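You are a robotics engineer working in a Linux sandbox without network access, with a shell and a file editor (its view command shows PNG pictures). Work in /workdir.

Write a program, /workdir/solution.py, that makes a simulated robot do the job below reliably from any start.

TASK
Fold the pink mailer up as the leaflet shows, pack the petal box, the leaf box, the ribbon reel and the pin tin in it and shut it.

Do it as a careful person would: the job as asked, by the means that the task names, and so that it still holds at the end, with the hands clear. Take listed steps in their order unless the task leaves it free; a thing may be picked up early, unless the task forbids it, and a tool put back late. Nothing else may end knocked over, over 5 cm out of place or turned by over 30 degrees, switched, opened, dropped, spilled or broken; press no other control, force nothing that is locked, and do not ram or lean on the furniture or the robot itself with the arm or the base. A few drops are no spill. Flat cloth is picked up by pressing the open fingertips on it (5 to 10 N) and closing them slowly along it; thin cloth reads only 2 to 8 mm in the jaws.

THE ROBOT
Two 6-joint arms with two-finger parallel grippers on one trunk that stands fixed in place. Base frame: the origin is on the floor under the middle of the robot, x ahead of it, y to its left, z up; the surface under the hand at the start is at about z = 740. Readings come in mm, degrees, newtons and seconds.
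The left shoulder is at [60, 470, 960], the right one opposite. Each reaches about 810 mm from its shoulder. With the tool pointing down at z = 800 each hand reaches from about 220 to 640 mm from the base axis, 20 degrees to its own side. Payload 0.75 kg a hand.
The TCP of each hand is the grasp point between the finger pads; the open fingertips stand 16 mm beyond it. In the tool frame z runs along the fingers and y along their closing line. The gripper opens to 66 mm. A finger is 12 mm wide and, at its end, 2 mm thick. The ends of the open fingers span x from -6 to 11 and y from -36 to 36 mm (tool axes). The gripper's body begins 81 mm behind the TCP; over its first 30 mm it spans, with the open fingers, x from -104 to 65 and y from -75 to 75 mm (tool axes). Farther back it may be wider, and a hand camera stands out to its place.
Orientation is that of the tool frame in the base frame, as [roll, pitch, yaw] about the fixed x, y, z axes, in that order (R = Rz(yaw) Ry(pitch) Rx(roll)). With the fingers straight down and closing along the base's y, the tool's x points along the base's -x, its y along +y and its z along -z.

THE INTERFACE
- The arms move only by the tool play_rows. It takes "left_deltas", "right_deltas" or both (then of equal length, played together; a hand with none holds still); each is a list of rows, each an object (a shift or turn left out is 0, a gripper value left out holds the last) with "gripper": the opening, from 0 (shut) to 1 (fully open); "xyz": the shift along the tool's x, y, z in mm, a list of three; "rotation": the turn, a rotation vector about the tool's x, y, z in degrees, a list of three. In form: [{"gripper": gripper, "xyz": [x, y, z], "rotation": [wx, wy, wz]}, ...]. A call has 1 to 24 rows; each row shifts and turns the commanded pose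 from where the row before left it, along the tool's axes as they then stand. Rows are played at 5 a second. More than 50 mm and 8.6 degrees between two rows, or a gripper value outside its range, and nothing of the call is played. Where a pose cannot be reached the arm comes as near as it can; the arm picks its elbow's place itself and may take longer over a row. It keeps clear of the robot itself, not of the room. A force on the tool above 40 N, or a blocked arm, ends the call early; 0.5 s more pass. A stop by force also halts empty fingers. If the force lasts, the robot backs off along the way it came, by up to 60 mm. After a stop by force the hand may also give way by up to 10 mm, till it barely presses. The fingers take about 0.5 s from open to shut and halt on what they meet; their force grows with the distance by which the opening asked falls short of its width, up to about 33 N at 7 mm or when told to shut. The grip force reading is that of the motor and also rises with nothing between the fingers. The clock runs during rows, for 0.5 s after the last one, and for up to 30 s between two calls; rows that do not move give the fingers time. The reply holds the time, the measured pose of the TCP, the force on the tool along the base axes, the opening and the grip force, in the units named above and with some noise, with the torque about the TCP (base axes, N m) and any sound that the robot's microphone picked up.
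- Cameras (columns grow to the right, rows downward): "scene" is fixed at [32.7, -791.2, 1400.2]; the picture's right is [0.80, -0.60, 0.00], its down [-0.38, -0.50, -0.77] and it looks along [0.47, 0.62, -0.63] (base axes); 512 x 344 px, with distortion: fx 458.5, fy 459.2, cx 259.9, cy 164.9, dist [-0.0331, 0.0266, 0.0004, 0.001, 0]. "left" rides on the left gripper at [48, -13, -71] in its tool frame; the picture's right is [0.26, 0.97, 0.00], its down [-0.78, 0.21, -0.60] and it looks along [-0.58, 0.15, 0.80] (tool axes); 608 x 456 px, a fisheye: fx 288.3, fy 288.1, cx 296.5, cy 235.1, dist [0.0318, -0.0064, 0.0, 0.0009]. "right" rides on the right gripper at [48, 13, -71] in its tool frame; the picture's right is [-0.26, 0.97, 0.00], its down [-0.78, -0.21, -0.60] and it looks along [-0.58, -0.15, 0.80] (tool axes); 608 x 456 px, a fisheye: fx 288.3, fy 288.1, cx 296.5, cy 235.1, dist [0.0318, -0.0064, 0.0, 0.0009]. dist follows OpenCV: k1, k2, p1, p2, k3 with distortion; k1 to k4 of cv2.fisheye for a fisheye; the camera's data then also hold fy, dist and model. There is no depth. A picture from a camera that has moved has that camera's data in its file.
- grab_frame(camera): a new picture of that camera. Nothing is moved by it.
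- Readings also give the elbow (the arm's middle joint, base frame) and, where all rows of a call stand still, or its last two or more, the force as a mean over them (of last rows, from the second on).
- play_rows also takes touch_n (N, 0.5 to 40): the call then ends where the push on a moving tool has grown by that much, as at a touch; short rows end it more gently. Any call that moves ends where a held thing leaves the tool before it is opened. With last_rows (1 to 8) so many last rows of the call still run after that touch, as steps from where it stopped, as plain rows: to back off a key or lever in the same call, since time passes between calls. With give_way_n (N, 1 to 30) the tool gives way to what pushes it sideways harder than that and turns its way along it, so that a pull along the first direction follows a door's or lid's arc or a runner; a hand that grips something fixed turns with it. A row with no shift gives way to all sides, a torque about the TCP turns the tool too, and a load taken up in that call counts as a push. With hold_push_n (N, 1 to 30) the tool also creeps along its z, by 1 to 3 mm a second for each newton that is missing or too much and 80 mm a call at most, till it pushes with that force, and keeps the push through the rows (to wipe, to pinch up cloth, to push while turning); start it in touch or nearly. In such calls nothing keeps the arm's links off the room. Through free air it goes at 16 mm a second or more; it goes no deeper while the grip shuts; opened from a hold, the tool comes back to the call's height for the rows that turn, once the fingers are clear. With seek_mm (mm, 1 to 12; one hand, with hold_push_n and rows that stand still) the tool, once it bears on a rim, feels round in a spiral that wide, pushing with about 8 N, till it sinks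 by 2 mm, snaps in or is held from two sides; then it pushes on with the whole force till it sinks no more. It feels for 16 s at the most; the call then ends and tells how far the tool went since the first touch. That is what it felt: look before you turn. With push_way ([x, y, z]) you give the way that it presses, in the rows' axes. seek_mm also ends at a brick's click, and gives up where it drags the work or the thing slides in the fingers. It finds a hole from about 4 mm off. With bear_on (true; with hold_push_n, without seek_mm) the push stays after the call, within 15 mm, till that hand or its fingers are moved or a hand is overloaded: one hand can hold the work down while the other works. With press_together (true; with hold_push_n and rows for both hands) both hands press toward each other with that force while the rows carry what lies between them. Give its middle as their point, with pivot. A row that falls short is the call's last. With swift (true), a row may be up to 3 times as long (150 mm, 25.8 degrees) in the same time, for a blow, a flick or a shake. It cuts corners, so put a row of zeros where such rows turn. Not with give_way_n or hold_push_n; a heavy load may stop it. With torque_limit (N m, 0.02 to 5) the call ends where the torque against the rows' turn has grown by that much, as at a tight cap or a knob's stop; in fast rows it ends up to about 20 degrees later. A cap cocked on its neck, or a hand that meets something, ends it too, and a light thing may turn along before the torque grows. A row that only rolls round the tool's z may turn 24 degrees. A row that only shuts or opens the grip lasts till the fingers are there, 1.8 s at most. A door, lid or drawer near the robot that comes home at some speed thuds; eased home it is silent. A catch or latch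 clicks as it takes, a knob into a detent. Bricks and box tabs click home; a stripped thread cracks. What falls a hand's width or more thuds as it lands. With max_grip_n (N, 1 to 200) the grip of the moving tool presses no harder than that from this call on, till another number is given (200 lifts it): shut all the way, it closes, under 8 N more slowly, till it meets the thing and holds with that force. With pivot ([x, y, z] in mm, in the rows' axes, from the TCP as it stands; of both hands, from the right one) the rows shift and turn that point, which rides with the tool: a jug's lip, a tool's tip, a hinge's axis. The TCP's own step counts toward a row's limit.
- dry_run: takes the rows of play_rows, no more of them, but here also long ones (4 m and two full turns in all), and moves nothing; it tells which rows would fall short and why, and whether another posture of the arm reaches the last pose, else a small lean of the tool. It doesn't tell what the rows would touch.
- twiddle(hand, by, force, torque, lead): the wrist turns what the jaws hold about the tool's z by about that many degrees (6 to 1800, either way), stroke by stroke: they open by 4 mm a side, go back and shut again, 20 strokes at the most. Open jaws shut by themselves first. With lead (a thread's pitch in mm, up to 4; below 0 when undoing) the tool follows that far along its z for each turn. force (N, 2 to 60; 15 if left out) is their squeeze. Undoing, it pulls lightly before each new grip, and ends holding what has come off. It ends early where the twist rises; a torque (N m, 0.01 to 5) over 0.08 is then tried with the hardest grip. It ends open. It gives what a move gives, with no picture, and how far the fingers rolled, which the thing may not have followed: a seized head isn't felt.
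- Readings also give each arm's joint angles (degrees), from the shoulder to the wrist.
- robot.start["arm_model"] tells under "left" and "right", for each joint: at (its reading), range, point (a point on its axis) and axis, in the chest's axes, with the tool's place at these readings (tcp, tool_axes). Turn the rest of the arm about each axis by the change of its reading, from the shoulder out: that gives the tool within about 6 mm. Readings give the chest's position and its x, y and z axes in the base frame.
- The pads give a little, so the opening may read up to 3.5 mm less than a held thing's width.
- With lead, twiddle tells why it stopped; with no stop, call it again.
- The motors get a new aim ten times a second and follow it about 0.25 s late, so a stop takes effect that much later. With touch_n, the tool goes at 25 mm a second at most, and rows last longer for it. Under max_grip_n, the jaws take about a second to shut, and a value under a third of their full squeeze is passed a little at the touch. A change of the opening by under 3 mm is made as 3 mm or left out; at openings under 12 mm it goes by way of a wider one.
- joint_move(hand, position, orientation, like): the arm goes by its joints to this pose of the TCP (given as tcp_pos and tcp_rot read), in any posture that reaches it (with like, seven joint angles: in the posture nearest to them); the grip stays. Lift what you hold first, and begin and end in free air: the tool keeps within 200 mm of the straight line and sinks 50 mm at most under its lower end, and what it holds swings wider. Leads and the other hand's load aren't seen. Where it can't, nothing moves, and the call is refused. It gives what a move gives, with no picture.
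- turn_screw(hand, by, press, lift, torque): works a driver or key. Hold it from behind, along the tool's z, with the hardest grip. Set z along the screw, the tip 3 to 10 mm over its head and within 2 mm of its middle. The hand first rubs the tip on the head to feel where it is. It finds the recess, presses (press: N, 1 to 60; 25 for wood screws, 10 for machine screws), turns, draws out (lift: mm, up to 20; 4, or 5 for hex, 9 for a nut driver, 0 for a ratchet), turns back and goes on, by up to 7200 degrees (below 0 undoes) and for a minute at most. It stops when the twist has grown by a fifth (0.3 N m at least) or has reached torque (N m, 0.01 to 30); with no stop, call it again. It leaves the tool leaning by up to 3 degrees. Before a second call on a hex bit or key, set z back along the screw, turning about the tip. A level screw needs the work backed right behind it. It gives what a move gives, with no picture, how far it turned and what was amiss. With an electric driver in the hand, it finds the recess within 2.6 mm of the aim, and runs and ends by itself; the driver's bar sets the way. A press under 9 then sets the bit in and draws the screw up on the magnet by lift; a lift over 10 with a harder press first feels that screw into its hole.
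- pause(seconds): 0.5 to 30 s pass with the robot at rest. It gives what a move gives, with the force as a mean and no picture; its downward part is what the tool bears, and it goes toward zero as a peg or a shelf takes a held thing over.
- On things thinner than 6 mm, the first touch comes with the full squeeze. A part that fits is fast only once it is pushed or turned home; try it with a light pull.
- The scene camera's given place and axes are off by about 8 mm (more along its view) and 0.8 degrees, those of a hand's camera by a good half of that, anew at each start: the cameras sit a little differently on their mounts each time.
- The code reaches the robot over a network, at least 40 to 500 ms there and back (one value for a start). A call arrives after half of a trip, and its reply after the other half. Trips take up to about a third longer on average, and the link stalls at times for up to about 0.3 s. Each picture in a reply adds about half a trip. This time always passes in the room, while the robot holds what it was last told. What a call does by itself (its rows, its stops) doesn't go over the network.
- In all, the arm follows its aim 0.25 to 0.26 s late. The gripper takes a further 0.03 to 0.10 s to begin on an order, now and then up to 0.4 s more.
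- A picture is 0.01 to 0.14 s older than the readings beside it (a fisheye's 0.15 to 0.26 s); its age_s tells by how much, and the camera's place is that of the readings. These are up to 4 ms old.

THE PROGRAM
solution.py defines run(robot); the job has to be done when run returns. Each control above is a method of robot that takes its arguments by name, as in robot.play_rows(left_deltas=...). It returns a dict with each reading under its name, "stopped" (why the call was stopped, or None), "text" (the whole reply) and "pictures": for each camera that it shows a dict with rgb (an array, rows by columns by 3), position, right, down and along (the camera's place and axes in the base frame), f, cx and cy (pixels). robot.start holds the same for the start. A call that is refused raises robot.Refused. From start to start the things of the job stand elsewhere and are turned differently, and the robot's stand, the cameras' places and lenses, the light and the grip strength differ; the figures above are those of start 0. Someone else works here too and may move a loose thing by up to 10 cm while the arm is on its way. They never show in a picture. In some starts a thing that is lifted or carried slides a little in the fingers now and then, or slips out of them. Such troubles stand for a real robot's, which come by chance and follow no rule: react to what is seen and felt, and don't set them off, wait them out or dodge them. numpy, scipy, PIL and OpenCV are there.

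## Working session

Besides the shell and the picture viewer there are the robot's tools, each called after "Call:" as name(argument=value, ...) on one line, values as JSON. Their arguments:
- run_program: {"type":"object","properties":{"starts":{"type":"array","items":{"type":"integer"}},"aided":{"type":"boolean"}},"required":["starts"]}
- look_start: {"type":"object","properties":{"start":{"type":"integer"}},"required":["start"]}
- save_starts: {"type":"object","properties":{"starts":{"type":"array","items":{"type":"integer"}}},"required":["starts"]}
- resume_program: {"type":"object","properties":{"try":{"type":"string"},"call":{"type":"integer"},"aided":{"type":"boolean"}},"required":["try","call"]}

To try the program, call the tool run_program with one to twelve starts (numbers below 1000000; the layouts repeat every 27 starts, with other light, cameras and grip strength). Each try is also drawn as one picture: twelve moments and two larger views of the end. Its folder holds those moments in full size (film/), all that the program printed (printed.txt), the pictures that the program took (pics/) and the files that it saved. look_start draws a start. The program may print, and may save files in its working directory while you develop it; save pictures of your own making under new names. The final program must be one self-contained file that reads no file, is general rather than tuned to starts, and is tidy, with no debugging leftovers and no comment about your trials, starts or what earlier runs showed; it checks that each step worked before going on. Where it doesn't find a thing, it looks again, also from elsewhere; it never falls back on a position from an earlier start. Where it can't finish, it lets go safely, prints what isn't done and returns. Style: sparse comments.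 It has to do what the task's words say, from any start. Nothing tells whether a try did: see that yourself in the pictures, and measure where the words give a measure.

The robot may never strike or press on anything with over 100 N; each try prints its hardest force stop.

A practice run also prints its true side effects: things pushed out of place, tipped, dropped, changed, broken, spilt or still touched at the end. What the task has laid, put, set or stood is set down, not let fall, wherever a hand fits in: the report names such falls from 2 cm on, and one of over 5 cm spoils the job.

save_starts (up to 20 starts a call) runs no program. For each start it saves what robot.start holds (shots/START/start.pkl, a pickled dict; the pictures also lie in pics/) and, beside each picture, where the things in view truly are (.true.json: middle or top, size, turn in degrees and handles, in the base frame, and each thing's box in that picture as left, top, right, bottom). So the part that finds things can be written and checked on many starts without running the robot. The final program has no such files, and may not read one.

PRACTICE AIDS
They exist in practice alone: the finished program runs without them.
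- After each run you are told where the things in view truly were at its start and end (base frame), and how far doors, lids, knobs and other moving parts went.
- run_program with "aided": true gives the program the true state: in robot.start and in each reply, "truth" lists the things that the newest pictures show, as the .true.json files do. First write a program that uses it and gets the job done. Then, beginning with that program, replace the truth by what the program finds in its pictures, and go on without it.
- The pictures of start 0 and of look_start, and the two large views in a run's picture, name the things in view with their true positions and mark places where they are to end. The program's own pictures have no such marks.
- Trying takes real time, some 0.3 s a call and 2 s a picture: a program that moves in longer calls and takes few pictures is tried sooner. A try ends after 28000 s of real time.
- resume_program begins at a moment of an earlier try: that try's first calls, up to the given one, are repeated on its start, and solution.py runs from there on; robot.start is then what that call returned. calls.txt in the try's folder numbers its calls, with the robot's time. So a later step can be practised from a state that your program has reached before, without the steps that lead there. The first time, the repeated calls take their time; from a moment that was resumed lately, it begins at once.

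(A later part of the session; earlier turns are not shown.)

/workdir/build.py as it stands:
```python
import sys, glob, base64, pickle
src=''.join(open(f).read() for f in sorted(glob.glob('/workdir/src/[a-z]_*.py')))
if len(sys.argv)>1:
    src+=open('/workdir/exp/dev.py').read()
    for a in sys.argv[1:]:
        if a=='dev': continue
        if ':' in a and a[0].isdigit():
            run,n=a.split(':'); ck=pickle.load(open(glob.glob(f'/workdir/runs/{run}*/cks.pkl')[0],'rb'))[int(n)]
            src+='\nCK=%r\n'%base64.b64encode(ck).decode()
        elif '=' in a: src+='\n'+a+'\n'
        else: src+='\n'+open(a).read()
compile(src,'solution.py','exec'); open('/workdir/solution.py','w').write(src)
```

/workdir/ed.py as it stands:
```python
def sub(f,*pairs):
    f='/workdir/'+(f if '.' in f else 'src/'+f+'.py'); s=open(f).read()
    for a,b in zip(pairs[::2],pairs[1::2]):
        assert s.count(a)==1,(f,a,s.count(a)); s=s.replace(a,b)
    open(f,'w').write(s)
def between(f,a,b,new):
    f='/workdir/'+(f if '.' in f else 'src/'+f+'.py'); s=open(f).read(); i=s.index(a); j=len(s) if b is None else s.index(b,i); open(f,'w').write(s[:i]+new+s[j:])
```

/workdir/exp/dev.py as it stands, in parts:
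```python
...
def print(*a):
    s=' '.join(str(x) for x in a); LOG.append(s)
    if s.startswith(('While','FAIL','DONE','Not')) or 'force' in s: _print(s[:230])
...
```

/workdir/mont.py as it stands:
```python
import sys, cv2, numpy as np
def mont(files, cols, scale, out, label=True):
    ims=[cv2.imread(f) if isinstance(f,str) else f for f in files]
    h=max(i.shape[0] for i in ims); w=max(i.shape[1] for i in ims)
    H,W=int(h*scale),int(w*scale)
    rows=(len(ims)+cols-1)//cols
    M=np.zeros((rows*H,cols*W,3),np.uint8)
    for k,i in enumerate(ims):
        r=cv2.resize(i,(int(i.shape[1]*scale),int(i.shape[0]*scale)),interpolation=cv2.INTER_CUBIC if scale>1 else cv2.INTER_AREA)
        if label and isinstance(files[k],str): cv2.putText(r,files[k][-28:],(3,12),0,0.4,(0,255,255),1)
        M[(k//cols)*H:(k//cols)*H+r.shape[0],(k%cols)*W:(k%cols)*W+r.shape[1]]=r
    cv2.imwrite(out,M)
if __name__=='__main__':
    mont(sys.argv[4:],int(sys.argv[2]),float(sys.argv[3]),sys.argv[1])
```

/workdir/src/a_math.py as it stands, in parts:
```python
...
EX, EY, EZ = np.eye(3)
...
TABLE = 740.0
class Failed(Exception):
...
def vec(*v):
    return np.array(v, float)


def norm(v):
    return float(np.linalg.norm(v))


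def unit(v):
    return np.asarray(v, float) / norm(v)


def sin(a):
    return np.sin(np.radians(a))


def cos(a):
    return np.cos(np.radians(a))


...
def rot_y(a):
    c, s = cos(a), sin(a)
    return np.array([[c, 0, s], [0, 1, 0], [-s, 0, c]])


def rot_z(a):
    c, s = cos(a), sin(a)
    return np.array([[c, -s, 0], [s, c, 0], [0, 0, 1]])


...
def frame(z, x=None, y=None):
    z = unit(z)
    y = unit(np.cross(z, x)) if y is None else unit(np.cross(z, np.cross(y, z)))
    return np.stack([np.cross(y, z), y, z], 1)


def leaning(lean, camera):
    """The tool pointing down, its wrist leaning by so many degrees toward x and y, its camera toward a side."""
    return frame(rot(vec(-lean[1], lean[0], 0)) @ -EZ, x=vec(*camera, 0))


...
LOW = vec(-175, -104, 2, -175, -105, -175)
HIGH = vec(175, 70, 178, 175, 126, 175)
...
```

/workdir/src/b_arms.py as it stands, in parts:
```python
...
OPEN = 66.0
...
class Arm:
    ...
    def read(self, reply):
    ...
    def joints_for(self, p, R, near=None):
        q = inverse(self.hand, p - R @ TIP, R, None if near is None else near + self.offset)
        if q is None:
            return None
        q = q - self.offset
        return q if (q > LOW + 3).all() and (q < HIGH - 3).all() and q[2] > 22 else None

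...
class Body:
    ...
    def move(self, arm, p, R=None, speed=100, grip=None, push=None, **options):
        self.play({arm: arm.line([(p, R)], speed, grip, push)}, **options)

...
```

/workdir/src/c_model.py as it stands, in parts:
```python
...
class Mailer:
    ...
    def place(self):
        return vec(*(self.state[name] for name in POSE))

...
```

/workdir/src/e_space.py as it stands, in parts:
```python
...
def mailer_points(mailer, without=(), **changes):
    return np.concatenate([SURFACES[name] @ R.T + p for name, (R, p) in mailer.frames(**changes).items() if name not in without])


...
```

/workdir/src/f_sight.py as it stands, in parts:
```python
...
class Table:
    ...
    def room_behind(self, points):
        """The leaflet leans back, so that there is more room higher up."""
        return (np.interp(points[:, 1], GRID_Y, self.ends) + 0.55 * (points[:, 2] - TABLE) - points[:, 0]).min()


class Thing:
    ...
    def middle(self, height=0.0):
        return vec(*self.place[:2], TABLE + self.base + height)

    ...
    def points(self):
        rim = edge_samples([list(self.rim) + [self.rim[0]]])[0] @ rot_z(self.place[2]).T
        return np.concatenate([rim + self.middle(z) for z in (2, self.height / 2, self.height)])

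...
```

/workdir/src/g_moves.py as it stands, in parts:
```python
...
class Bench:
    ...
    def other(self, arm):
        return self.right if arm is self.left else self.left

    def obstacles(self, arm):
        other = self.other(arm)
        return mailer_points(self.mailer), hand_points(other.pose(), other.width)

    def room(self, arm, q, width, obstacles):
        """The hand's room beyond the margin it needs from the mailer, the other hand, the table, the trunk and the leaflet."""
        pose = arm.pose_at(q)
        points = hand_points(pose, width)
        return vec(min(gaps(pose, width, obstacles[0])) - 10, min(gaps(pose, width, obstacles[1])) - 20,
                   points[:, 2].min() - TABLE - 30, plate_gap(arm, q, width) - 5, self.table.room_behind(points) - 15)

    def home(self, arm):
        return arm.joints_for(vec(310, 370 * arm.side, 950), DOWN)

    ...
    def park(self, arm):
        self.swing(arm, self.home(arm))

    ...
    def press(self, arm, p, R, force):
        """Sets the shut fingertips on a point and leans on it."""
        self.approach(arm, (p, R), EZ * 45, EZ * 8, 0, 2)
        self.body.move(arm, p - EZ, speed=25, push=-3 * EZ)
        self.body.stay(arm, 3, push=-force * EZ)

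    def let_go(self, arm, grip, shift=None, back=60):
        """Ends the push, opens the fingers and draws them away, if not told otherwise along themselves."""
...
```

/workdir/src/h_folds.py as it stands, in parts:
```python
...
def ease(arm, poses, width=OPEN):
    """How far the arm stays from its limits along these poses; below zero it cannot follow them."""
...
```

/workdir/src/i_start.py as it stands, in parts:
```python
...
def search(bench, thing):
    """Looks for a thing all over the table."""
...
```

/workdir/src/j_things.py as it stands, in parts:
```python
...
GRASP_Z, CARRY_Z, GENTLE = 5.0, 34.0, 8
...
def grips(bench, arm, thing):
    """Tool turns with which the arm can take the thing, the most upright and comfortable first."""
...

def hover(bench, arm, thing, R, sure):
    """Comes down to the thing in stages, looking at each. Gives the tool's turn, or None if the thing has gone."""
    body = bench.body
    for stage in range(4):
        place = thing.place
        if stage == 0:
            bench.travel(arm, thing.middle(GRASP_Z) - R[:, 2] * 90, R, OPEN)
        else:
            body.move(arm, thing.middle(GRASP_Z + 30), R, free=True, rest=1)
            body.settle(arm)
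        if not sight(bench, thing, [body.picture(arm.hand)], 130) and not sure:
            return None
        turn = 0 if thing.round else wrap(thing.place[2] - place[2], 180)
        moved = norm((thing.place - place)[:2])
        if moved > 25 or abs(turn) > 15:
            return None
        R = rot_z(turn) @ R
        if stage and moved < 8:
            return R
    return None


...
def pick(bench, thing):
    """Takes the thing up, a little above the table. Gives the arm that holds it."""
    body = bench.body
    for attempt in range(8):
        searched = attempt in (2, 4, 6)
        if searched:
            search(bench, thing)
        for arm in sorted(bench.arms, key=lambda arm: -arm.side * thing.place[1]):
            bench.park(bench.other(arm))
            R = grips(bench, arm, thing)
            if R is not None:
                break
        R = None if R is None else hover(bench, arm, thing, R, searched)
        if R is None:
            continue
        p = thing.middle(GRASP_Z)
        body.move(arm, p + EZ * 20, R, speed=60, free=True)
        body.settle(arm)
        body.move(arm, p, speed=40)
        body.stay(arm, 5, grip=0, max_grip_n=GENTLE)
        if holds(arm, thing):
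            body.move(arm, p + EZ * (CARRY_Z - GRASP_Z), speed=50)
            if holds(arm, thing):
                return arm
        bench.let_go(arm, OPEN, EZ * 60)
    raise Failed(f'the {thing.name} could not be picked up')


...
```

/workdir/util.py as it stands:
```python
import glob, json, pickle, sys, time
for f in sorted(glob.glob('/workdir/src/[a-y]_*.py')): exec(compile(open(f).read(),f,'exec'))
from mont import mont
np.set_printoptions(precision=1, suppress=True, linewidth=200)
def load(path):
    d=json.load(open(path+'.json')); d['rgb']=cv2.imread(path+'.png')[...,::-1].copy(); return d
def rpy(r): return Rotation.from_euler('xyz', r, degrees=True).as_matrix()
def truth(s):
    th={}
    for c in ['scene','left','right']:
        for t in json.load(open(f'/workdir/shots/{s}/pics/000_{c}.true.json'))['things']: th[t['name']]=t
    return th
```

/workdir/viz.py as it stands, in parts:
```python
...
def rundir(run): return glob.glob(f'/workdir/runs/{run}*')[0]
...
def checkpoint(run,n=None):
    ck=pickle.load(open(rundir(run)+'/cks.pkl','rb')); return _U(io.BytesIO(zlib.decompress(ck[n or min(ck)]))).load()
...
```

```bash
cd /workdir; cat src/e_space.py | sed -n 1,175p; cat > t16.py <<'E'
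from viz import *
np.set_printoptions(precision=0,suppress=True,linewidth=200)
n,truth,bench,stage=checkpoint('071_start37',426)
thing=bench.things[1]; arm=bench.right; p=thing.middle(GRASP_Z); obstacles=bench.obstacles(arm)
print(thing.place,bench.table.ends)
for lean in (0,10,20,30,40):
  for yaw in thing.place[2]+vec(0,180):
    for tilt in {lean,-lean}:
        R=frame(-EZ,x=rot_z(yaw)[:,0])@rot_y(tilt); e=ease(arm,[(p,R),(p+EZ*45,R),(p-R[:,2]*90,R)]); q=arm.joints_for(p,R)
        print(round(yaw),tilt,round(e),None if q is None else (q,bench.room(arm,q,OPEN,obstacles)))
E
python3 t16.py
```

```text
# ---------------------------------------------------------------- room for the hands

PLATE_X, PLATE_Z = 185.0, 875.0


def box_corners(xs, ys, zs):
    return np.array([(x, y, z) for x in xs for y in ys for z in zs], float) - TIP


def solid(corners):
    return corners, np.unique(ConvexHull(corners).equations.round(4), axis=0)


FINGER = np.array([(-1.5, 0, 16), (8.3, 0, 16), (-1.5, 2.3, 16), (8.3, 2.3, 16), (-31, 8, -65), (-31, 30, -65),
                   (28, 6, -45), (28, 26, -45), (-31, 8, -81), (28, 8, -81), (-31, 32, -81), (28, 32, -81)]) - TIP
FINGERS = solid(FINGER), solid(FINGER * (1, -1, 1))
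CASING = [solid(box_corners(*spans)) for spans in (
    ((-40, 32), (-75, 75), (-81, -125)), ((-122, -40), (-24, 24), (-87, -153)),
    ((32, 67), (-28, 28), (-78, -112)), ((-42, 42), (-45, 45), (-125, -235)))]


def casing_points():
    steps = np.linspace(0, 1, 6)
    weights = np.array([[a * b * c for a in (1 - u, u) for b in (1 - v, v) for c in (1 - w, w)]
                        for u in steps for v in steps for w in steps if {u, v, w} & {0, 1}])
    return np.concatenate([weights @ corners for corners, _ in CASING])


CASING_POINTS = casing_points()


def hand_points(pose, width):
    finger = np.concatenate([FINGER, (FINGER[:4] + FINGER[8:]) / 2, (3 * FINGER[:4] + FINGER[8:]) / 4]) + EY * width / 2
    return np.concatenate([CASING_POINTS, finger, finger * (1, -1, 1)]) @ pose[1].T + pose[0]


def gaps(pose, width, points):
    """About how far the points are from the fingers and from the rest of the hand."""
    local = (points - pose[0]) @ pose[1]
    local = local[np.abs(local - (0, 0, -120)).max(1) < 170]

    def gap(planes, points):
        return (points @ planes[:, :3].T + planes[:, 3]).max(1).min(initial=50)

    return (min(gap(planes, local - EY * s * width / 2) for (_, planes), s in zip(FINGERS, (1, -1))),
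            min(gap(planes, local) for _, planes in CASING))


def panel_points(outline, spacing=8.0):
    outline = np.array(outline, np.float32)
    low, high = outline.min(0), outline.max(0)
    grid = [(x, y) for x in np.arange(low[0] + 3, high[0], spacing) for y in np.arange(low[1] + 3, high[1], spacing)]
    inside = [(x, y, 0) for x, y in grid if cv2.pointPolygonTest(outline, (float(x), float(y)), False) > 0]
    return np.concatenate([inside, edge_samples([list(outline) + [outline[0]]], spacing / 2)[0]])


SURFACES = {name: panel_points(panel[3]) for name, panel in PANELS.items()}


def mailer_points(mailer, without=(), **changes):
    return np.concatenate([SURFACES[name] @ R.T + p for name, (R, p) in mailer.frames(**changes).items() if name not in without])


def plate_gap(arm, q, width):
    p, R = forward(arm.hand, q)
    points = hand_points((p + R @ TIP, R), width)
    return np.maximum(points[:, 0] - PLATE_X, points[:, 2] - PLATE_Z).min()
[ 651. -367.  110.] [795. 795. 795. 795. 795. 795. 795. 795. 795. 795. 795. 795. 795. 795. 805. 805. 805. 815. 845. 855. 855. 855. 855. 855. 855. 855. 855. 855. 855. 855. 855. 855. 855. 855. 855. 855. 855. 855. 745.
 715. 705. 705. 695. 695. 695. 685. 685. 685. 685. 685. 685. 685. 685. 685. 685. 675. 675. 675. 675. 675. 675. 675. 665. 665. 665. 665. 665. 665. 665. 655. 655. 655. 655. 655. 655. 655. 655. 655.
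 655. 665. 665. 665. 675. 685. 715. 795. 855. 855. 855. 855. 855. 855. 855. 855. 855. 855. 855. 855. 855. 855. 855. 855. 855. 855. 855. 855. 855. 855. 855. 855. 855. 855. 855. 855. 855. 855. 855.
 855. 855. 855. 855. 855. 855. 855. 855. 855. 855. 855. 855.]
110 0 -50 None
290 0 -50 None
110 10 -50 None
110 -10 -50 None
290 10 -50 None
290 -10 -50 None
110 20 -50 None
110 -20 -50 None
290 20 -50 None
290 -20 -50 None
110 -30 -50 None
110 30 -50 None
290 -30 -50 None
290 30 -50 None
110 40 -50 None
110 -40 -50 None
290 40 -50 None
290 -40 -50 None
```

```bash
cd /workdir; grep -n -A8 "^def leaning" src/a_math.py; grep -n -A48 "^class Thing" src/*.py | cut -d- -f3- | cut -c1-170; grep -n -A42 "^class Table" src/*.py | cut -d- -f3- | cut -c1-170; grep -n -A22 "^def search" src/*.py | cut -d- -f3-; grep -n -A30 "^def drag" src/*.py | cut -d- -f3-
```

```text
78:def leaning(lean, camera):
79-    """The tool pointing down, its wrist leaning by so many degrees toward x and y, its camera toward a side."""
80-    return frame(rot(vec(-lean[1], lean[0], 0)) @ -EZ, x=vec(*camera, 0))
81-
82-
83-def blend(a, b, t):
84-    return a[0] + (b[0] - a[0]) * t, a[1] @ rot(rotvec(a[1].T @ b[1]) * t)
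85-
86-
src/f_sight.py:228:class Thing:
    def __init__(self, name, colour, length, width, height):
        self.name, self.colour, self.length, self.width, self.height = name, colour, length, width, height
        self.round = length == width
        self.place, self.spot, self.base = None, None, 0.0
        rim = [(cos(a), sin(a)) for a in range(0, 360, 15)] if self.round else [(1, 1), (-1, 1), (-1, -1), (1, -1)]
        self.rim = np.array(rim) * (length / 2, width / 2)
        # The tin's sides mirror what is around it: only its top can be told by colour.
        self.shape = np.array([(x, y, z) for z in (height - 1 if colour == 'white' else 0, height) for x, y in self.rim])

    def middle(self, height=0.0):
        return vec(*self.place[:2], TABLE + self.base + height)

    def corners(self, place, scale=1.0):
        return self.shape * (scale, scale, 1) @ rot_z(place[2]).T + vec(*place[:2], TABLE + self.base)

    def points(self):
        rim = edge_samples([list(self.rim) + [self.rim[0]]])[0] @ rot_z(self.place[2]).T
        return np.concatenate([rim + self.middle(z) for z in (2, self.height / 2, self.height)])

    def mask(self, camera, place, scale=1.0):
        mask = np.zeros(camera.rgb.shape[:2], np.uint8)
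        corners = np.round(camera.project(self.corners(place, scale)) * 16).astype(np.int32)
        return cv2.fillConvexPoly(mask, cv2.convexHull(corners), 1, shift=4)

    def sort_pixels(self, camera, mailer):
        """The pixels of the thing's colour, those of what it may stand on, and the pale ones of lettering and rims."""
        prepare(camera)
        c = camera.colours
        if self.base:
            # In their shade the mailer's inner walls look almost red.
            ground = np.any([c[name] for name in ('green', 'card', 'red', 'yellow', 'blue') if name != self.colour], 0)
            own = cv2.morphologyEx(c['crimson' if self.colour == 'red' else self.colour].astype(np.uint8), cv2.MORPH_CLOSE, disc(4)) > 0
            return own, ground & ~own, c['white'] & ~own
        blank = (cv2.dilate(silhouette(mailer.frames(), camera), disc(4)) > 0) & (c['card'] | c['white'])
        own = (c[self.colour] | c['card'] & (self.colour == 'red')) & ~blank
        return own, c['green'] | blank, c['white'] & ~blank & ~own

    def fit(self, camera, pixels, start):
        """Fits the thing's outline to one picture. Gives its place and how sure that is, from 0 to 1."""
        own, ground, pale = pixels
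        image = own.astype(np.float32) - ground * np.float32(0.8) + pale * np.float32(0.3)

        def score(place):
            return cv2.sumElems(image * self.mask(camera, place))[0]

        turns = [0] if self.round else range(0, 180, 15)
        place = max((start + vec(x, y, turn) for turn in turns for x in (-12, 0, 12) for y in (-12, 0, 12)), key=score)
        best = score(place)
src/f_sight.py:207:class Table:
    """Where the table top is open, where its near edge runs and how far back it is clear of the leaflet."""

    def __init__(self, cameras, mailer):
        green = [top_view(c, cv2.blur(evidence(c, green=1), (5, 5)), GRID_X, GRID_Y) > 0.7 for c in cameras]
        bare = cv2.morphologyEx(np.any(green, 0).astype(np.uint8), cv2.MORPH_OPEN, np.ones((3, 3)))
        self.open = cv2.morphologyEx(bare | footprint(mailer), cv2.MORPH_CLOSE, disc(5), borderValue=0)
        near = np.abs(GRID_Y) < 400
        self.edge = float(np.percentile(GRID_X[bare.argmax(0)][near & bare.any(0)], 30))
        beyond = (GRID_X > self.edge + 220)[:, None] & (self.open == 0)
        seen = self.open[np.searchsorted(GRID_X, self.edge + 220)] > 0
        if seen.sum() < 30:
            raise Failed('the table is not to be seen')
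        ends = np.interp(GRID_Y, GRID_Y[seen], np.where(beyond.any(0), GRID_X[beyond.argmax(0)], GRID_X[-1])[seen])
        self.ends = cv2.erode(ends[None].astype(np.float32), np.ones((1, 5)))[0] - CELL / 2

    def room_behind(self, points):
        """The leaflet leans back, so that there is more room higher up."""
        return (np.interp(points[:, 1], GRID_Y, self.ends) + 0.55 * (points[:, 2] - TABLE) - points[:, 0]).min()


class Thing:
    def __init__(self, name, colour, length, width, height):
        self.name, self.colour, self.length, self.width, self.height = name, colour, length, width, height
        self.round = length == width
        self.place, self.spot, self.base = None, None, 0.0
        rim = [(cos(a), sin(a)) for a in range(0, 360, 15)] if self.round else [(1, 1), (-1, 1), (-1, -1), (1, -1)]
        self.rim = np.array(rim) * (length / 2, width / 2)
        # The tin's sides mirror what is around it: only its top can be told by colour.
        self.shape = np.array([(x, y, z) for z in (height - 1 if colour == 'white' else 0, height) for x, y in self.rim])

    def middle(self, height=0.0):
        return vec(*self.place[:2], TABLE + self.base + height)

    def corners(self, place, scale=1.0):
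        return self.shape * (scale, scale, 1) @ rot_z(place[2]).T + vec(*place[:2], TABLE + self.base)

    def points(self):
        rim = edge_samples([list(self.rim) + [self.rim[0]]])[0] @ rot_z(self.place[2]).T
        return np.concatenate([rim + self.middle(z) for z in (2, self.height / 2, self.height)])

    def mask(self, camera, place, scale=1.0):
        mask = np.zeros(camera.rgb.shape[:2], np.uint8)
src/i_start.py:69:def search(bench, thing):
    """Looks for a thing all over the table."""
    for arm in sorted(bench.arms, key=lambda arm: 0 if thing.place is None else -arm.side * thing.place[1]):
        bench.park(bench.other(arm))
        flip = vec(1, arm.side, 1)
        for p, z, x in SURVEY_VIEWS + (((330, 200, 950), (0, 0, -1), (-1, 0, 0)), ((400, 330, 900), (0, -0.3, -1), (0, 1, 0))):
            q = arm.joints_for(p * flip, frame(z * flip, x=x * flip))
            if q is not None and bench.room(arm, q, OPEN, bench.obstacles(arm)).min() > 0:
                bench.swing(arm, q, OPEN)
                if sight(bench, thing, [bench.body.picture(arm.hand)]):
                    return
    raise Failed(f'the {thing.name} was not found')


def survey(bench):
    cameras = calibrate(bench)
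    bench.table = Table(cameras, bench.mailer)
    for thing in bench.things:
        if not sight(bench, thing, cameras):
            search(bench, thing)
src/k_walls.py:24:def drag(bench, goal, force=8):
    """Slides the flat blank with a fingertip of each hand pressed on it."""
    body, mailer, places = bench.body, bench.mailer, slide(bench.mailer.place, goal)
    turns = {arm: leaning((0, 25 * arm.side), (-1, 0)) for arm in bench.arms}
    for count in (13, 9, 6, 4):
        ways = {pad: np.array([Mailer(*place).at(*pad, 2) for place in places[:count]]) for pad in PADS}
        left, right = ({pad: way for pad, way in ways.items() if way[:, 0].min() > bench.table.edge + 25
                        and ease(arm, [(way[0] + EZ * 45, turns[arm])] + [(p, turns[arm]) for p in way], 0) > 0}.values()
                       for arm in bench.arms)
        apart, *pair = max((((a - b)[:, 1].min() + 0.3 * norm(a[0] - b[0]), a, b) for a in left for b in right
                            if (a - b)[:, 1].min() > 90), key=lambda option: option[0], default=(0,))
        if apart:
            break
    else:
        raise Failed('the blank is out of reach')
    plans = {}
    for arm in bench.arms:
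        bench.park(arm)
    for arm, way in zip(bench.arms, pair):
        bench.press(arm, way[0] + EZ, turns[arm], force)
        plans[arm] = [(arm.joints_for(a + (b - a) * t, turns[arm], arm.aim), 0, force * (0.3 * (b - a) / max(norm(b - a), 3) - EZ))
                      for a, b in zip(way, way[1:]) for t in (0.33, 0.67, 1)]
    body.play(plans, rest=1)
    mailer.state.update(zip(POSE, places[count - 1]))
    bench.expect(shift=12, turn=5)
    for arm in bench.arms:
        bench.let_go(arm, 0, EZ * 50)
    bench.park(bench.right)
    bench.look(bench.left)
```

```bash
cd /workdir; cat > t17.py <<'E'
from viz import *
n,truth,bench,stage=checkpoint('071_start37',426)
arm=bench.right
print('      '+' '.join('%4d'%x for x in range(160,761,40)))
for y in range(40,-621,-60):
    row=[]
    for x in range(160,761,40):
        p=vec(x,y,TABLE+17); d=unit(vec(60,-470)-p[:2]); out='   .'
        for lean in (0,10,20,30,40,50,60):
            R=leaning(d*lean,-d)
            if ease(arm,[(p,R),(p+EZ*45,R)],0)>0: out='%4d'%lean; break
        row.append(out)
    print('%5d'%y,' '.join(row))
E
python3 t17.py; python3 - <<'E'
import glob,re
# all moves by the other person seen so far
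for f in sorted(glob.glob('/workdir/runs/0[4-7]*/log.txt')):
    last={}
    for l in open(f):
        m=re.match(r'\s+\[(\d+)\] (\w+) (petal box|leaf box|ribbon reel|pin tin) True \[\s*(\S+)\s+(\S+)',l)
        if m and m[2] in('survey','hover','search'):
            p=float(m[4]),float(m[5])
            if m[3] in last and ((p[0]-last[m[3]][0])**2+(p[1]-last[m[3]][1])**2)**.5>25: print(f.split('/')[-2],m[2],m[3],last[m[3]],p)
            last[m[3]]=p
        m=re.search(r'(?:put|pack) the (petal box|leaf box|ribbon reel|pin tin)',l)
        if m and 'aside' in l: aside=m[1]
        elif l.startswith('[') and 'aside' in globals(): last.pop(aside,None); del aside
E
```

```text
       160  200  240  280  320  360  400  440  480  520  560  600  640  680  720  760
   40    .    .    .    .    .    .    .    .    .    .    .    .    .    .    .    .
  -20    .    .    .    .    .    .    .    .    .    .    .    .    .    .    .    .
  -80    .    .    .    .    .    .    .    .    .    .    .    .    .    .    .    .
 -140    .    .    .    .    .    .    .    .    .    .    .    .    .    .    .    .
 -200    .    .    .    .    .    .    .    .    .    .    .    .    .    .    .    .
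 -260    .    .    .    .    .    .    .    .    .    .    .    .    .    .    .    .
 -320    .    .    .    .    .    .    .    .    .    .    .    .    .    .    .    .
 -380    .    .    .    .    .    .    .    .    .    .    .    .    .    .    .    .
 -440    .    .    .    .    .    .    .    .    .    .    .    .    .    .    .    .
 -500    .    .    .    .    .    .    .    .    .    .    .    .    .    .    .    .
 -560    .    .    .    .    .    .    .    .    .    .    .    .    .    .    .    .
 -620    .    .    .    .    .    .    .    .    .    .    .    .    .    .    .    .
054_start17 hover leaf box (283.3, -254.2) (277.7, -320.0)
054_start17 hover ribbon reel (547.0, 243.0) (559.3, 283.0)
054_start20 hover pin tin (338.5, -269.3) (339.2, -333.0)
054_start6 hover petal box (497.7, 356.3) (508.5, 380.8)
054_start6 hover leaf box (375.2, -177.3) (348.5, -329.7)
054_start6 hover ribbon reel (677.7, 308.5) (599.2, 431.5)
055_start6 hover leaf box (375.2, -177.3) (347.0, -331.0)
055_start6 hover ribbon reel (677.7, 308.5) (596.3, 430.0)
057_start0 hover ribbon reel (502.3, 260.0) (489.2, 310.7)
057_start1 hover leaf box (367.8, -190.5) (352.3, -327.3)
057_start2 hover petal box (305.3, 305.2) (309.3, 331.5)
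057_start4 hover pin tin (332.3, -286.0) (330.8, -333.0)
057_start5 hover petal box (384.8, 241.7) (356.3, 329.3)
057_start8 hover petal box (389.0, 425.5) (360.5, 337.0)
057_start8 search petal box (360.8, 337.7) (374.0, 31.7)
058_start10 hover ribbon reel (460.8, 269.2) (428.5, 330.8)
058_start11 hover ribbon reel (377.0, 244.8) (331.5, 298.5)
058_start11 hover leaf box (367.5, -254.3) (350.0, -339.5)
058_start11 hover ribbon reel (332.3, 297.8) (300.0, 332.2)
058_start14 hover ribbon reel (319.3, 305.5) (309.2, 340.7)
058_start15 hover petal box (288.2, 321.0) (341.2, 314.5)
058_start16 search pin tin (527.0, -204.5) (528.5, -231.5)
058_start16 hover petal box (285.5, 267.5) (279.3, 316.0)
058_start16 hover leaf box (404.5, -311.5) (390.7, -341.5)
058_start16 hover ribbon reel (535.2, 213.0) (550.0, 269.3)
058_start18 hover leaf box (421.7, -183.0) (397.7, -327.7)
058_start9 hover pin tin (268.5, -134.5) (245.5, -65.5)
058_start9 hover pin tin (245.5, -64.5) (282.3, -317.8)
059_start13 hover leaf box (330.8, -270.8) (329.0, -332.2)
059_start14 hover ribbon reel (319.3, 305.5) (320.0, 340.0)
059_start19 hover ribbon reel (359.2, 193.0) (347.0, 330.0)
059_start19 search pin tin (517.7, -297.7) (441.5, -250.0)
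059_start21 hover leaf box (522.3, -214.5) (501.0, -299.5)
059_start22 hover leaf box (430.0, -230.0) (386.0, -333.2)
059_start23 hover petal box (320.5, 141.5) (329.0, 330.0)
059_start24 hover leaf box (441.0, -247.2) (436.7, -321.2)
059_start24 search leaf box (436.7, -321.2) (446.7, -382.7)
059_start25 hover petal box (517.7, 257.0) (480.5, 322.2)
059_start25 hover pin tin (296.3, -268.5) (448.5, -330.8)
059_start26 hover leaf box (444.0, -218.3) (398.2, -328.8)
059_start3 hover petal box (362.3, 283.7) (400.0, 329.3)
060_start1 hover leaf box (368.5, -190.5) (350.0, -328.0)
060_start17 hover leaf box (284.0, -252.7) (278.5, -320.0)
060_start17 hover ribbon reel (546.3, 244.5) (558.5, 279.3)
060_start20 hover pin tin (338.5, -270.0) (342.2, -330.0)
060_start26 hover leaf box (444.0, -217.5) (401.2, -328.0)
060_start6 hover petal box (498.5, 356.3) (523.3, 367.5)
060_start6 hover leaf box (375.5, -177.3) (349.3, -331.7)
060_start6 hover ribbon reel (677.8, 309.2) (597.7, 437.8)
060_start8 hover ribbon reel (271.5, 338.5) (299.2, 380.0)
062_start27 hover ribbon reel (503.7, 260.0) (509.3, 298.5)
062_start29 hover petal box (303.7, 306.0) (308.2, 331.5)
062_start31 search pin tin (332.2, -287.0) (258.5, -255.5)
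062_start31 hover pin tin (258.5, -253.8) (273.8, -319.3)
062_start32 hover petal box (386.0, 241.0) (369.2, 334.5)
062_start36 hover pin tin (266.3, -136.0) (279.2, -320.0)
062_start37 hover ribbon reel (460.0, 270.0) (430.0, 330.8)
062_start38 hover leaf box (368.5, -255.0) (349.2, -340.0)
062_start38 hover ribbon reel (379.2, 244.5) (397.8, 331.5)
062_start38 hover pin tin (260.7, -280.0) (257.8, -194.5)
062_start46 search petal box (523.8, 123.0) (481.5, 154.7)
062_start46 hover ribbon reel (358.5, 193.0) (350.0, 332.3)
062_start53 hover leaf box (443.2, -218.3) (399.0, -330.3)
062_start53 hover leaf box (399.0, -330.3) (459.0, -358.0)
066_start225 hover pin tin (267.8, -134.5) (251.5, -216.0)
066_start225 hover pin tin (251.7, -215.3) (280.0, -321.5)
066_start28 hover leaf box (367.8, -190.5) (348.5, -328.8)
066_start30 hover petal box (362.2, 285.2) (401.5, 328.5)
066_start33 hover petal box (497.5, 357.0) (510.8, 379.2)
066_start33 hover leaf box (376.2, -176.5) (348.5, -329.7)
066_start33 hover ribbon reel (677.7, 309.3) (599.2, 427.8)
066_start40 hover leaf box (330.7, -270.7) (329.0, -331.5)
066_start41 hover ribbon reel (318.5, 306.2) (311.5, 337.8)
066_start43 hover pin tin (527.0, -203.8) (617.7, -206.3)
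066_start43 hover petal box (285.5, 267.5) (280.0, 320.5)
066_start43 hover leaf box (404.5, -311.5) (393.7, -340.7)
066_start43 hover ribbon reel (534.5, 213.0) (550.7, 269.3)
066_start45 hover leaf box (421.0, -183.0) (403.0, -329.3)
066_start48 hover ribbon reel (399.3, 216.2) (367.8, 330.8)
066_start49 hover leaf box (430.7, -229.3) (389.7, -331.0)
071_start27 hover ribbon reel (503.0, 260.0) (490.8, 308.5)
071_start29 hover petal box (304.5, 305.2) (356.3, 271.5)
071_start29 hover petal box (356.0, 271.5) (349.2, 331.5)
071_start31 hover pin tin (330.0, -287.0) (326.3, -331.5)
071_start32 hover petal box (386.0, 241.0) (369.3, 330.8)
071_start32 search petal box (369.3, 330.8) (439.7, 398.3)
071_start36 hover pin tin (269.3, -133.0) (279.3, -320.7)
071_start37 hover leaf box (574.8, -347.2) (650.8, -365.7)
071_start38 hover leaf box (368.5, -255.5) (348.5, -341.0)
071_start38 hover ribbon reel (379.3, 244.8) (400.0, 331.5)
071_start40 hover leaf box (330.0, -270.8) (333.7, -330.8)
071_start46 hover ribbon reel (358.5, 193.0) (349.3, 331.5)
071_start53 hover pin tin (306.3, -181.5) (362.3, -170.7)
071_start53 hover leaf box (444.0, -218.2) (403.5, -328.0)
```

```bash
cd /workdir; cat > t17.py <<'E'
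from viz import *
n,truth,bench,stage=checkpoint('071_start37',426)
arm=bench.right
print('      '+' '.join('%4d'%x for x in range(160,801,40)))
for y in range(100,-621,-80):
    row=[]
    for x in range(160,801,40):
        p=vec(x,y,TABLE+17); d=unit(vec(60,-470)-p[:2]); out='   .'
        for lean in (0,10,20,30,40,50,60):
            if any(ease(arm,[(p,R),(p+EZ*45,R)],0)>0 for R in (leaning(d*lean,c) for c in (d,-d,(d[1],-d[0])))): out='%4d'%lean; break
        row.append(out)
    print('%5d'%y,' '.join(row))
print([ease(arm,[(vec(450,-330,TABLE+17),leaning((0,0),c))],0) for c in ((1,0),(-1,0),(0,1),(0,-1))], LOW, HIGH)
E
python3 t17.py; sed -n 1,75p src/a_math.py | grep -n -i -E "def |GRID|CELL"; grep -n -E "^(GRID|CELL)" src/*.py; grep -n -A25 "^def sight" src/f_sight.py
```

```text
       160  200  240  280  320  360  400  440  480  520  560  600  640  680  720  760  800
  100    .    .    .   10   20   20   30   40    .    .    .    .    .    .    .    .    .
   20    .    .    .    0    0    0   10   20   20   30   40    .    .    .    .    .    .
  -60    .    .    .    0    0    0    0    0   10   10   20   30    .    .    .    .    .
 -140    .    .    .    0    0    0    0    0    0    0   10   20   30    .    .    .    .
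 -220    .    .    .    0    0    0    0    0    0    0    0   10   20   30    .    .    .
 -300    .    .    .    0    0    0    0    0    0    0    0    0   10   20   40    .    .
 -380    .    .    .    0    0    0    0    0    0    0    0    0   10   20   30    .    .
 -460    .    .    .    0    0    0    0    0    0    0    0    0    0   20   30   40    .
 -540    .    .    .    0    0    0    0    0    0    0    0    0   10   20   30    .    .
 -620    .    .    .    0    0    0    0    0    0    0    0    0   10   20   30    .    .
[np.float64(5.259665389436407), np.float64(30.036719611295688), np.float64(29.47981637846072), np.float64(29.774071260460197)] [-175. -104.    2. -175. -105. -175.] [175.  70. 178. 175. 126. 175.]
21:def vec(*v):
25:def norm(v):
29:def unit(v):
33:def sin(a):
37:def cos(a):
41:def wrap(a, period=360):
45:def heading(v):
49:def rot_x(a):
54:def rot_y(a):
59:def rot_z(a):
64:def rot(v):
68:def rotvec(R):
72:def frame(z, x=None, y=None):
src/f_sight.py:189:CELL = 10.0
src/f_sight.py:190:GRID_X, GRID_Y = np.arange(60, 901, CELL), np.arange(-640, 641, CELL)
src/f_sight.py:191:GRID = np.stack(np.meshgrid(GRID_X, GRID_Y, indexing='ij'), -1)
```

```bash
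cd /workdir; cat > t18.py <<'E'
from viz import *
import re,sys
from multiprocessing import Pool
def job(run):
    log=open(rundir(run)+'/log.txt').read(); rng=np.random.default_rng(1); out=[]
    ns=[int(re.search(r'\[(\d+)\] \d+s (put|turn|lift)',log)[1]),int(re.search(r'\[(\d+)\] \d+s pack',log)[1])]
    for k,n in enumerate(ns):
        bench=checkpoint(run,n)[2]
        for arm in bench.arms: arm.q=arm.aim=bench.home(arm)
        M=mailer_points(bench.mailer)[:,:2]
        for thing in bench.things:
            old=thing.place.copy()
            for i in range(10):
                a=rng.uniform(0,360); thing.place=old+vec(*(vec(cos(a),sin(a))*rng.uniform(40,100)),rng.uniform(-15,15)); P=thing.points()[:,:2]
                others=np.concatenate([M]+[o.points()[:,:2] for o in bench.things if o is not thing])
                gap=np.linalg.norm(P[:,None]-others[None],axis=2).min()
                if gap<8 or P[:,0].min()<bench.table.edge+5 or bench.table.room_behind(thing.points())<5: continue
                ok=False
                for arm in bench.arms:
                    o=bench.other(arm); o.q=o.aim=bench.home(o)
                    ok=ok or grips(bench,arm,thing) is not None
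                plan=None
                if not ok and 'slide_plan' in globals():
                    try: plan=slide_plan(bench,thing)
                    except Failed: plan='none'
                out.append((run,k,thing.name,thing.place.round(),round(gap),round(bench.table.room_behind(thing.points())),ok,plan if plan in (None,'none') else (plan[0].hand,plan[2][:2].round())))
            thing.place=old
    return out
if __name__=='__main__':
    runs=[d.split('/')[-1] for d in sorted(glob.glob('/workdir/runs/071_*')+glob.glob('/workdir/runs/066_*'))]
    R=sum(Pool(4).map(job,runs),[]); bad=[r for r in R if not r[6]]
    print(len(R),len(bad),'no plan',sum(r[7]=='none' for r in bad))
    for r in [r for r in bad if len(sys.argv)<2 or r[7]=='none'][::int(sys.argv[2]) if len(sys.argv)>2 else 3][:45]: print(*r[:6],r[7])
E
cat util.py | head -20; nproc; OMP_NUM_THREADS=1 timeout 560 python3 t18.py
```

```text
import glob, json, pickle, sys, time
for f in sorted(glob.glob('/workdir/src/[a-y]_*.py')): exec(compile(open(f).read(),f,'exec'))
from mont import mont
np.set_printoptions(precision=1, suppress=True, linewidth=200)
def load(path):
    d=json.load(open(path+'.json')); d['rgb']=cv2.imread(path+'.png')[...,::-1].copy(); return d
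def rpy(r): return Rotation.from_euler('xyz', r, degrees=True).as_matrix()
def truth(s):
    th={}
    for c in ['scene','left','right']:
        for t in json.load(open(f'/workdir/shots/{s}/pics/000_{c}.true.json'))['things']: th[t['name']]=t
    return th
2
1610 30 no plan 0
066_start225 0 leaf box [659. -94.  68.] 113 169 None
066_start225 0 leaf box [ 649. -182.   68.] 177 179 None
066_start43 0 petal box [240. 281.  94.] 57 590 None
066_start45 0 petal box [574. 325.  45.] 114 13 None
066_start48 0 petal box [598. 179.  84.] 86 231 None
066_start48 1 petal box [608. 269.  76.] 150 217 None
066_start49 0 petal box [415. 285. 153.] 10 380 None
071_start36 0 leaf box [662. -80.  80.] 102 155 None
071_start37 0 leaf box [ 646. -330.  111.] 89 183 None
071_start37 1 leaf box [ 639. -361.  106.] 144 192 None
```

```bash
cd /workdir; sed -n 1,20p src/a_math.py; python3 - <<'E'
from ed import *
sub('j_things','''def hover(bench, arm, thing, R, sure):''','''def slide_plan(bench, thing):
    """An arm, a turn of its tool and a goal for sliding the thing to where there is more room and better reach."""
    top, outline = thing.middle(thing.height), thing.points()
    around = np.concatenate([mailer_points(bench.mailer)] + [other.points() for other in bench.things if other is not thing])

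    def clearance(shift):
        return cdist((outline + shift)[:, :2], around[:, :2]).min()

    shifts = [rot_z(a)[:, 0] * 70 for a in range(0, 360, 30)]
    shifts = [s for s in shifts if min(clearance(s * t) for t in (0.25, 0.5, 0.75, 1)) > min(clearance(0), 15) - 1]
    for arm in sorted(bench.arms, key=lambda arm: -arm.side * top[1]):
        obstacles, comfortable = bench.obstacles(arm), vec(400, 330 * arm.side, top[2])
        for shift in sorted(shifts, key=lambda s: norm(top + s - comfortable) - min(clearance(s), 60))[:3]:
            for lean, way, camera in product((10, 22, 35), range(0, 360, 45), range(0, 360, 90)):
                R = leaning(lean * rot_z(way)[:2, 0], rot_z(camera)[:2, 0])
                poses = [(top + offset, R) for offset in (EZ * 45, 0, shift, shift + EZ * 50)]
                if ease(arm, poses, 0) > 3 and all(bench.room(arm, arm.joints_for(*pose), 0, obstacles)[[0, 4]].min() > -5 for pose in poses):
                    return arm, R, top + shift
    raise Failed(f'the {thing.name} is out of reach')


def slide_out(bench, thing):
    """Slides a thing that cannot be gripped where it lies, with the shut fingertips on its top."""
    arm, R, goal = slide_plan(bench, thing)
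    bench.park(bench.other(arm))
    bench.press(arm, thing.middle(thing.height), R, 4)
    bench.body.move(arm, goal - EZ, speed=40, rest=1)
    thing.place = vec(*goal[:2], thing.place[2])
    bench.let_go(arm, 0, EZ * 50)


def hover(bench, arm, thing, R, sure):''',
'''            if R is not None:
                break
        R = None if R is None else hover(bench, arm, thing, R, searched)
''','''            if R is not None:
                R = hover(bench, arm, thing, R, searched)
                break
        else:
            slide_out(bench, thing)
''')
E
```

```text
"""Folds the pink mailer, packs the four things in it and shuts it. Lengths in mm, angles in degrees."""
from functools import partial

import cv2
import numpy as np
from scipy.ndimage import gaussian_filter1d, map_coordinates
from scipy.optimize import least_squares
from scipy.spatial import ConvexHull
from scipy.spatial.transform import Rotation

EX, EY, EZ = np.eye(3)
HANDS = ('left', 'right')
SIDE = {'left': 1.0, 'right': -1.0}
TABLE = 740.0


class Failed(Exception):
    pass
```

```bash
cd /workdir; python3 - <<'E'
from ed import *
sub('a_math','from functools import partial\n','from functools import partial\nfrom itertools import product\n','from scipy.spatial import ConvexHull\n','from scipy.spatial import ConvexHull\nfrom scipy.spatial.distance import cdist\n')
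E
sed -i 's/Pool(4)/Pool(2)/' t18.py; time OMP_NUM_THREADS=1 timeout 570 python3 t18.py; python3 build.py dev 071_start37:426
```

```text
1610 30 no plan 6
066_start225 0 leaf box [659. -94.  68.] 113 169 none
066_start225 0 leaf box [ 649. -182.   68.] 177 179 ('right', array([ 588., -217.]))
066_start43 0 petal box [240. 281.  94.] 57 590 ('left', array([275., 342.]))
066_start45 0 petal box [574. 325.  45.] 114 13 ('left', array([504., 325.]))
066_start48 0 petal box [598. 179.  84.] 86 231 ('left', array([538., 214.]))
066_start48 1 petal box [608. 269.  76.] 150 217 ('left', array([548., 304.]))
066_start49 0 petal box [415. 285. 153.] 10 380 ('left', array([345., 285.]))
071_start36 0 leaf box [662. -80.  80.] 102 155 none
071_start37 0 leaf box [ 646. -330.  111.] 89 183 ('right', array([ 585., -365.]))
071_start37 1 leaf box [ 639. -361.  106.] 144 192 ('right', array([ 569., -361.]))
real	0m24.387s
user	0m44.324s
sys	0m2.478s
```

Call:
resume_program(try="071_start37", call=426, aided=true)

```text
start 37: the program ran to its end; ended at 1289 s after 283 calls; force stops 0; side effects: none; picture: runs/072_start37/film.png
truly, at the start (base frame, mm): pink mailer middle [356.0, -130.0, 741.0], turned -94.0 degrees; petal box middle [360.0, 234.0, 749.0], turned 36.0 degrees; pink mailer inside top [360.0, -130.0, 743.0], turned -94.0 degrees; leaf box middle [579.0, -346.0, 748.0], turned 112.0 degrees; ribbon reel middle [462.0, 271.0, 749.0], turned -68.0 degrees; pin tin middle [452.0, -354.0, 748.0], turned -4.0 degrees; pink mailer right back ear middle [428.0, -244.0, 741.0], turned to 0.0 degrees (shut 90.0, open 0.0); pink mailer right outer wall middle [348.0, -245.0, 741.0], turned to -0.0 degrees (shut 90.0, open 0.0); pink mailer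 right wall top middle [346.0, -274.0, 741.0], turned to 0.0 degrees (shut 90.0, open 0.0); pink mailer right inner wall middle [344.0, -304.0, 741.0], turned to 0.0 degrees (shut 90.0, open 0.0); pink mailer back wall middle [437.0, -136.0, 741.0], turned to -0.0 degrees (shut 90.0, open 0.0); pink mailer right front ear middle [269.0, -233.0, 741.0], turned to -0.0 degrees (shut 90.0, open 0.0); pink mailer right lid wing middle [511.0, -237.0, 741.0], turned to 0.0 degrees (shut 90.0, open 0.0); pink mailer front wall middle [276.0, -124.0, 741.0], turned to 0.0 degrees (shut 90.0, open 0.0); pink mailer lid middle [516.0, -141.0, 741.0], turned to -0.0 degrees (shut 90.0, open 0.0); pink mailer left front ear middle [284.0, -16.0, 741.0], turned to -0.0 degrees (shut 90.0, open 0.0)
truly, at the end (base frame, mm): pink mailer inside top [356.0, 3.0, 743.0], turned -102.0 degrees; pink mailer left wall top middle [370.0, 87.0, 795.0], turned to 81.7 degrees (shut 90.0, open 0.0); pink mailer right wall top middle [334.0, -80.0, 795.0], turned to 81.6 degrees (shut 90.0, open 0.0); pink mailer left outer wall middle [371.0, 90.0, 768.0], turned to 89.5 degrees (shut 90.0, open 0.0); pink mailer right outer wall middle [334.0, -83.0, 768.0], turned to 89.5 degrees (shut 90.0, open 0.0); pink mailer left inner wall middle [369.0, 83.0, 769.0], turned to 97.4 degrees (shut 90.0, open 0.0); pink mailer right inner wall middle [335.0, -76.0, 769.0], turned to 97.5 degrees (shut 90.0, open 0.0); pink mailer left lid wing middle [368.0, 75.0, 773.0], turned to 102.2 degrees (shut 90.0, open 0.0); pink mailer right lid wing middle [337.0, -67.0, 773.0], turned to 103.3 degrees (shut 90.0, open 0.0); pink mailer front wall middle [298.0, 15.0, 768.0], turned to 89.2 degrees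 (shut 90.0, open 0.0); pink mailer lid middle [353.0, 4.0, 792.0], turned to 91.5 degrees (shut 90.0, open 0.0); pink mailer tuck flap middle [302.0, 15.0, 767.0], turned to 88.0 degrees (shut 90.0, open 0.0); pink mailer back wall middle [405.0, -8.0, 768.0], turned to 91.0 degrees (shut 90.0, open 0.0)
truly, parts that move: pink mailer right back ear turns from 90 (shut) to 0 (open) degrees: 0 at the start, -21.2 to 172 on the way, 89.5 at the end; pink mailer right outer wall turns from 90 (shut) to 0 (open) degrees: -0 at the start, -0 to 90.9 on the way, 89.5 at the end; pink mailer right wall top turns from 90 (shut) to 0 (open) degrees: 0 at the start, 0 to 93.1 on the way, 81.6 at the end; pink mailer right inner wall turns from 90 (shut) to 0 (open) degrees: 0 at the start, 0 to 108.6 on the way, 97.5 at the end; pink mailer back wall turns from 90 (shut) to 0 (open) degrees: -0 at the start, -0 to 151.1 on the way, 91 at the end; pink mailer right front ear turns from 90 (shut) to 0 (open) degrees: -0 at the start, -57.1 to 172 on the way, 89.5 at the end; pink mailer right lid wing turns from 90 (shut) to 0 (open) degrees: 0 at the start, -0.3 to 172 on the way, 103.3 at the end; pink mailer front wall turns from 90 (shut) to 0 (open) degrees: 0 at the start, 0 to 154.2 on the way, 89.2 at the end
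DONE
repeats {} clicks 4
```

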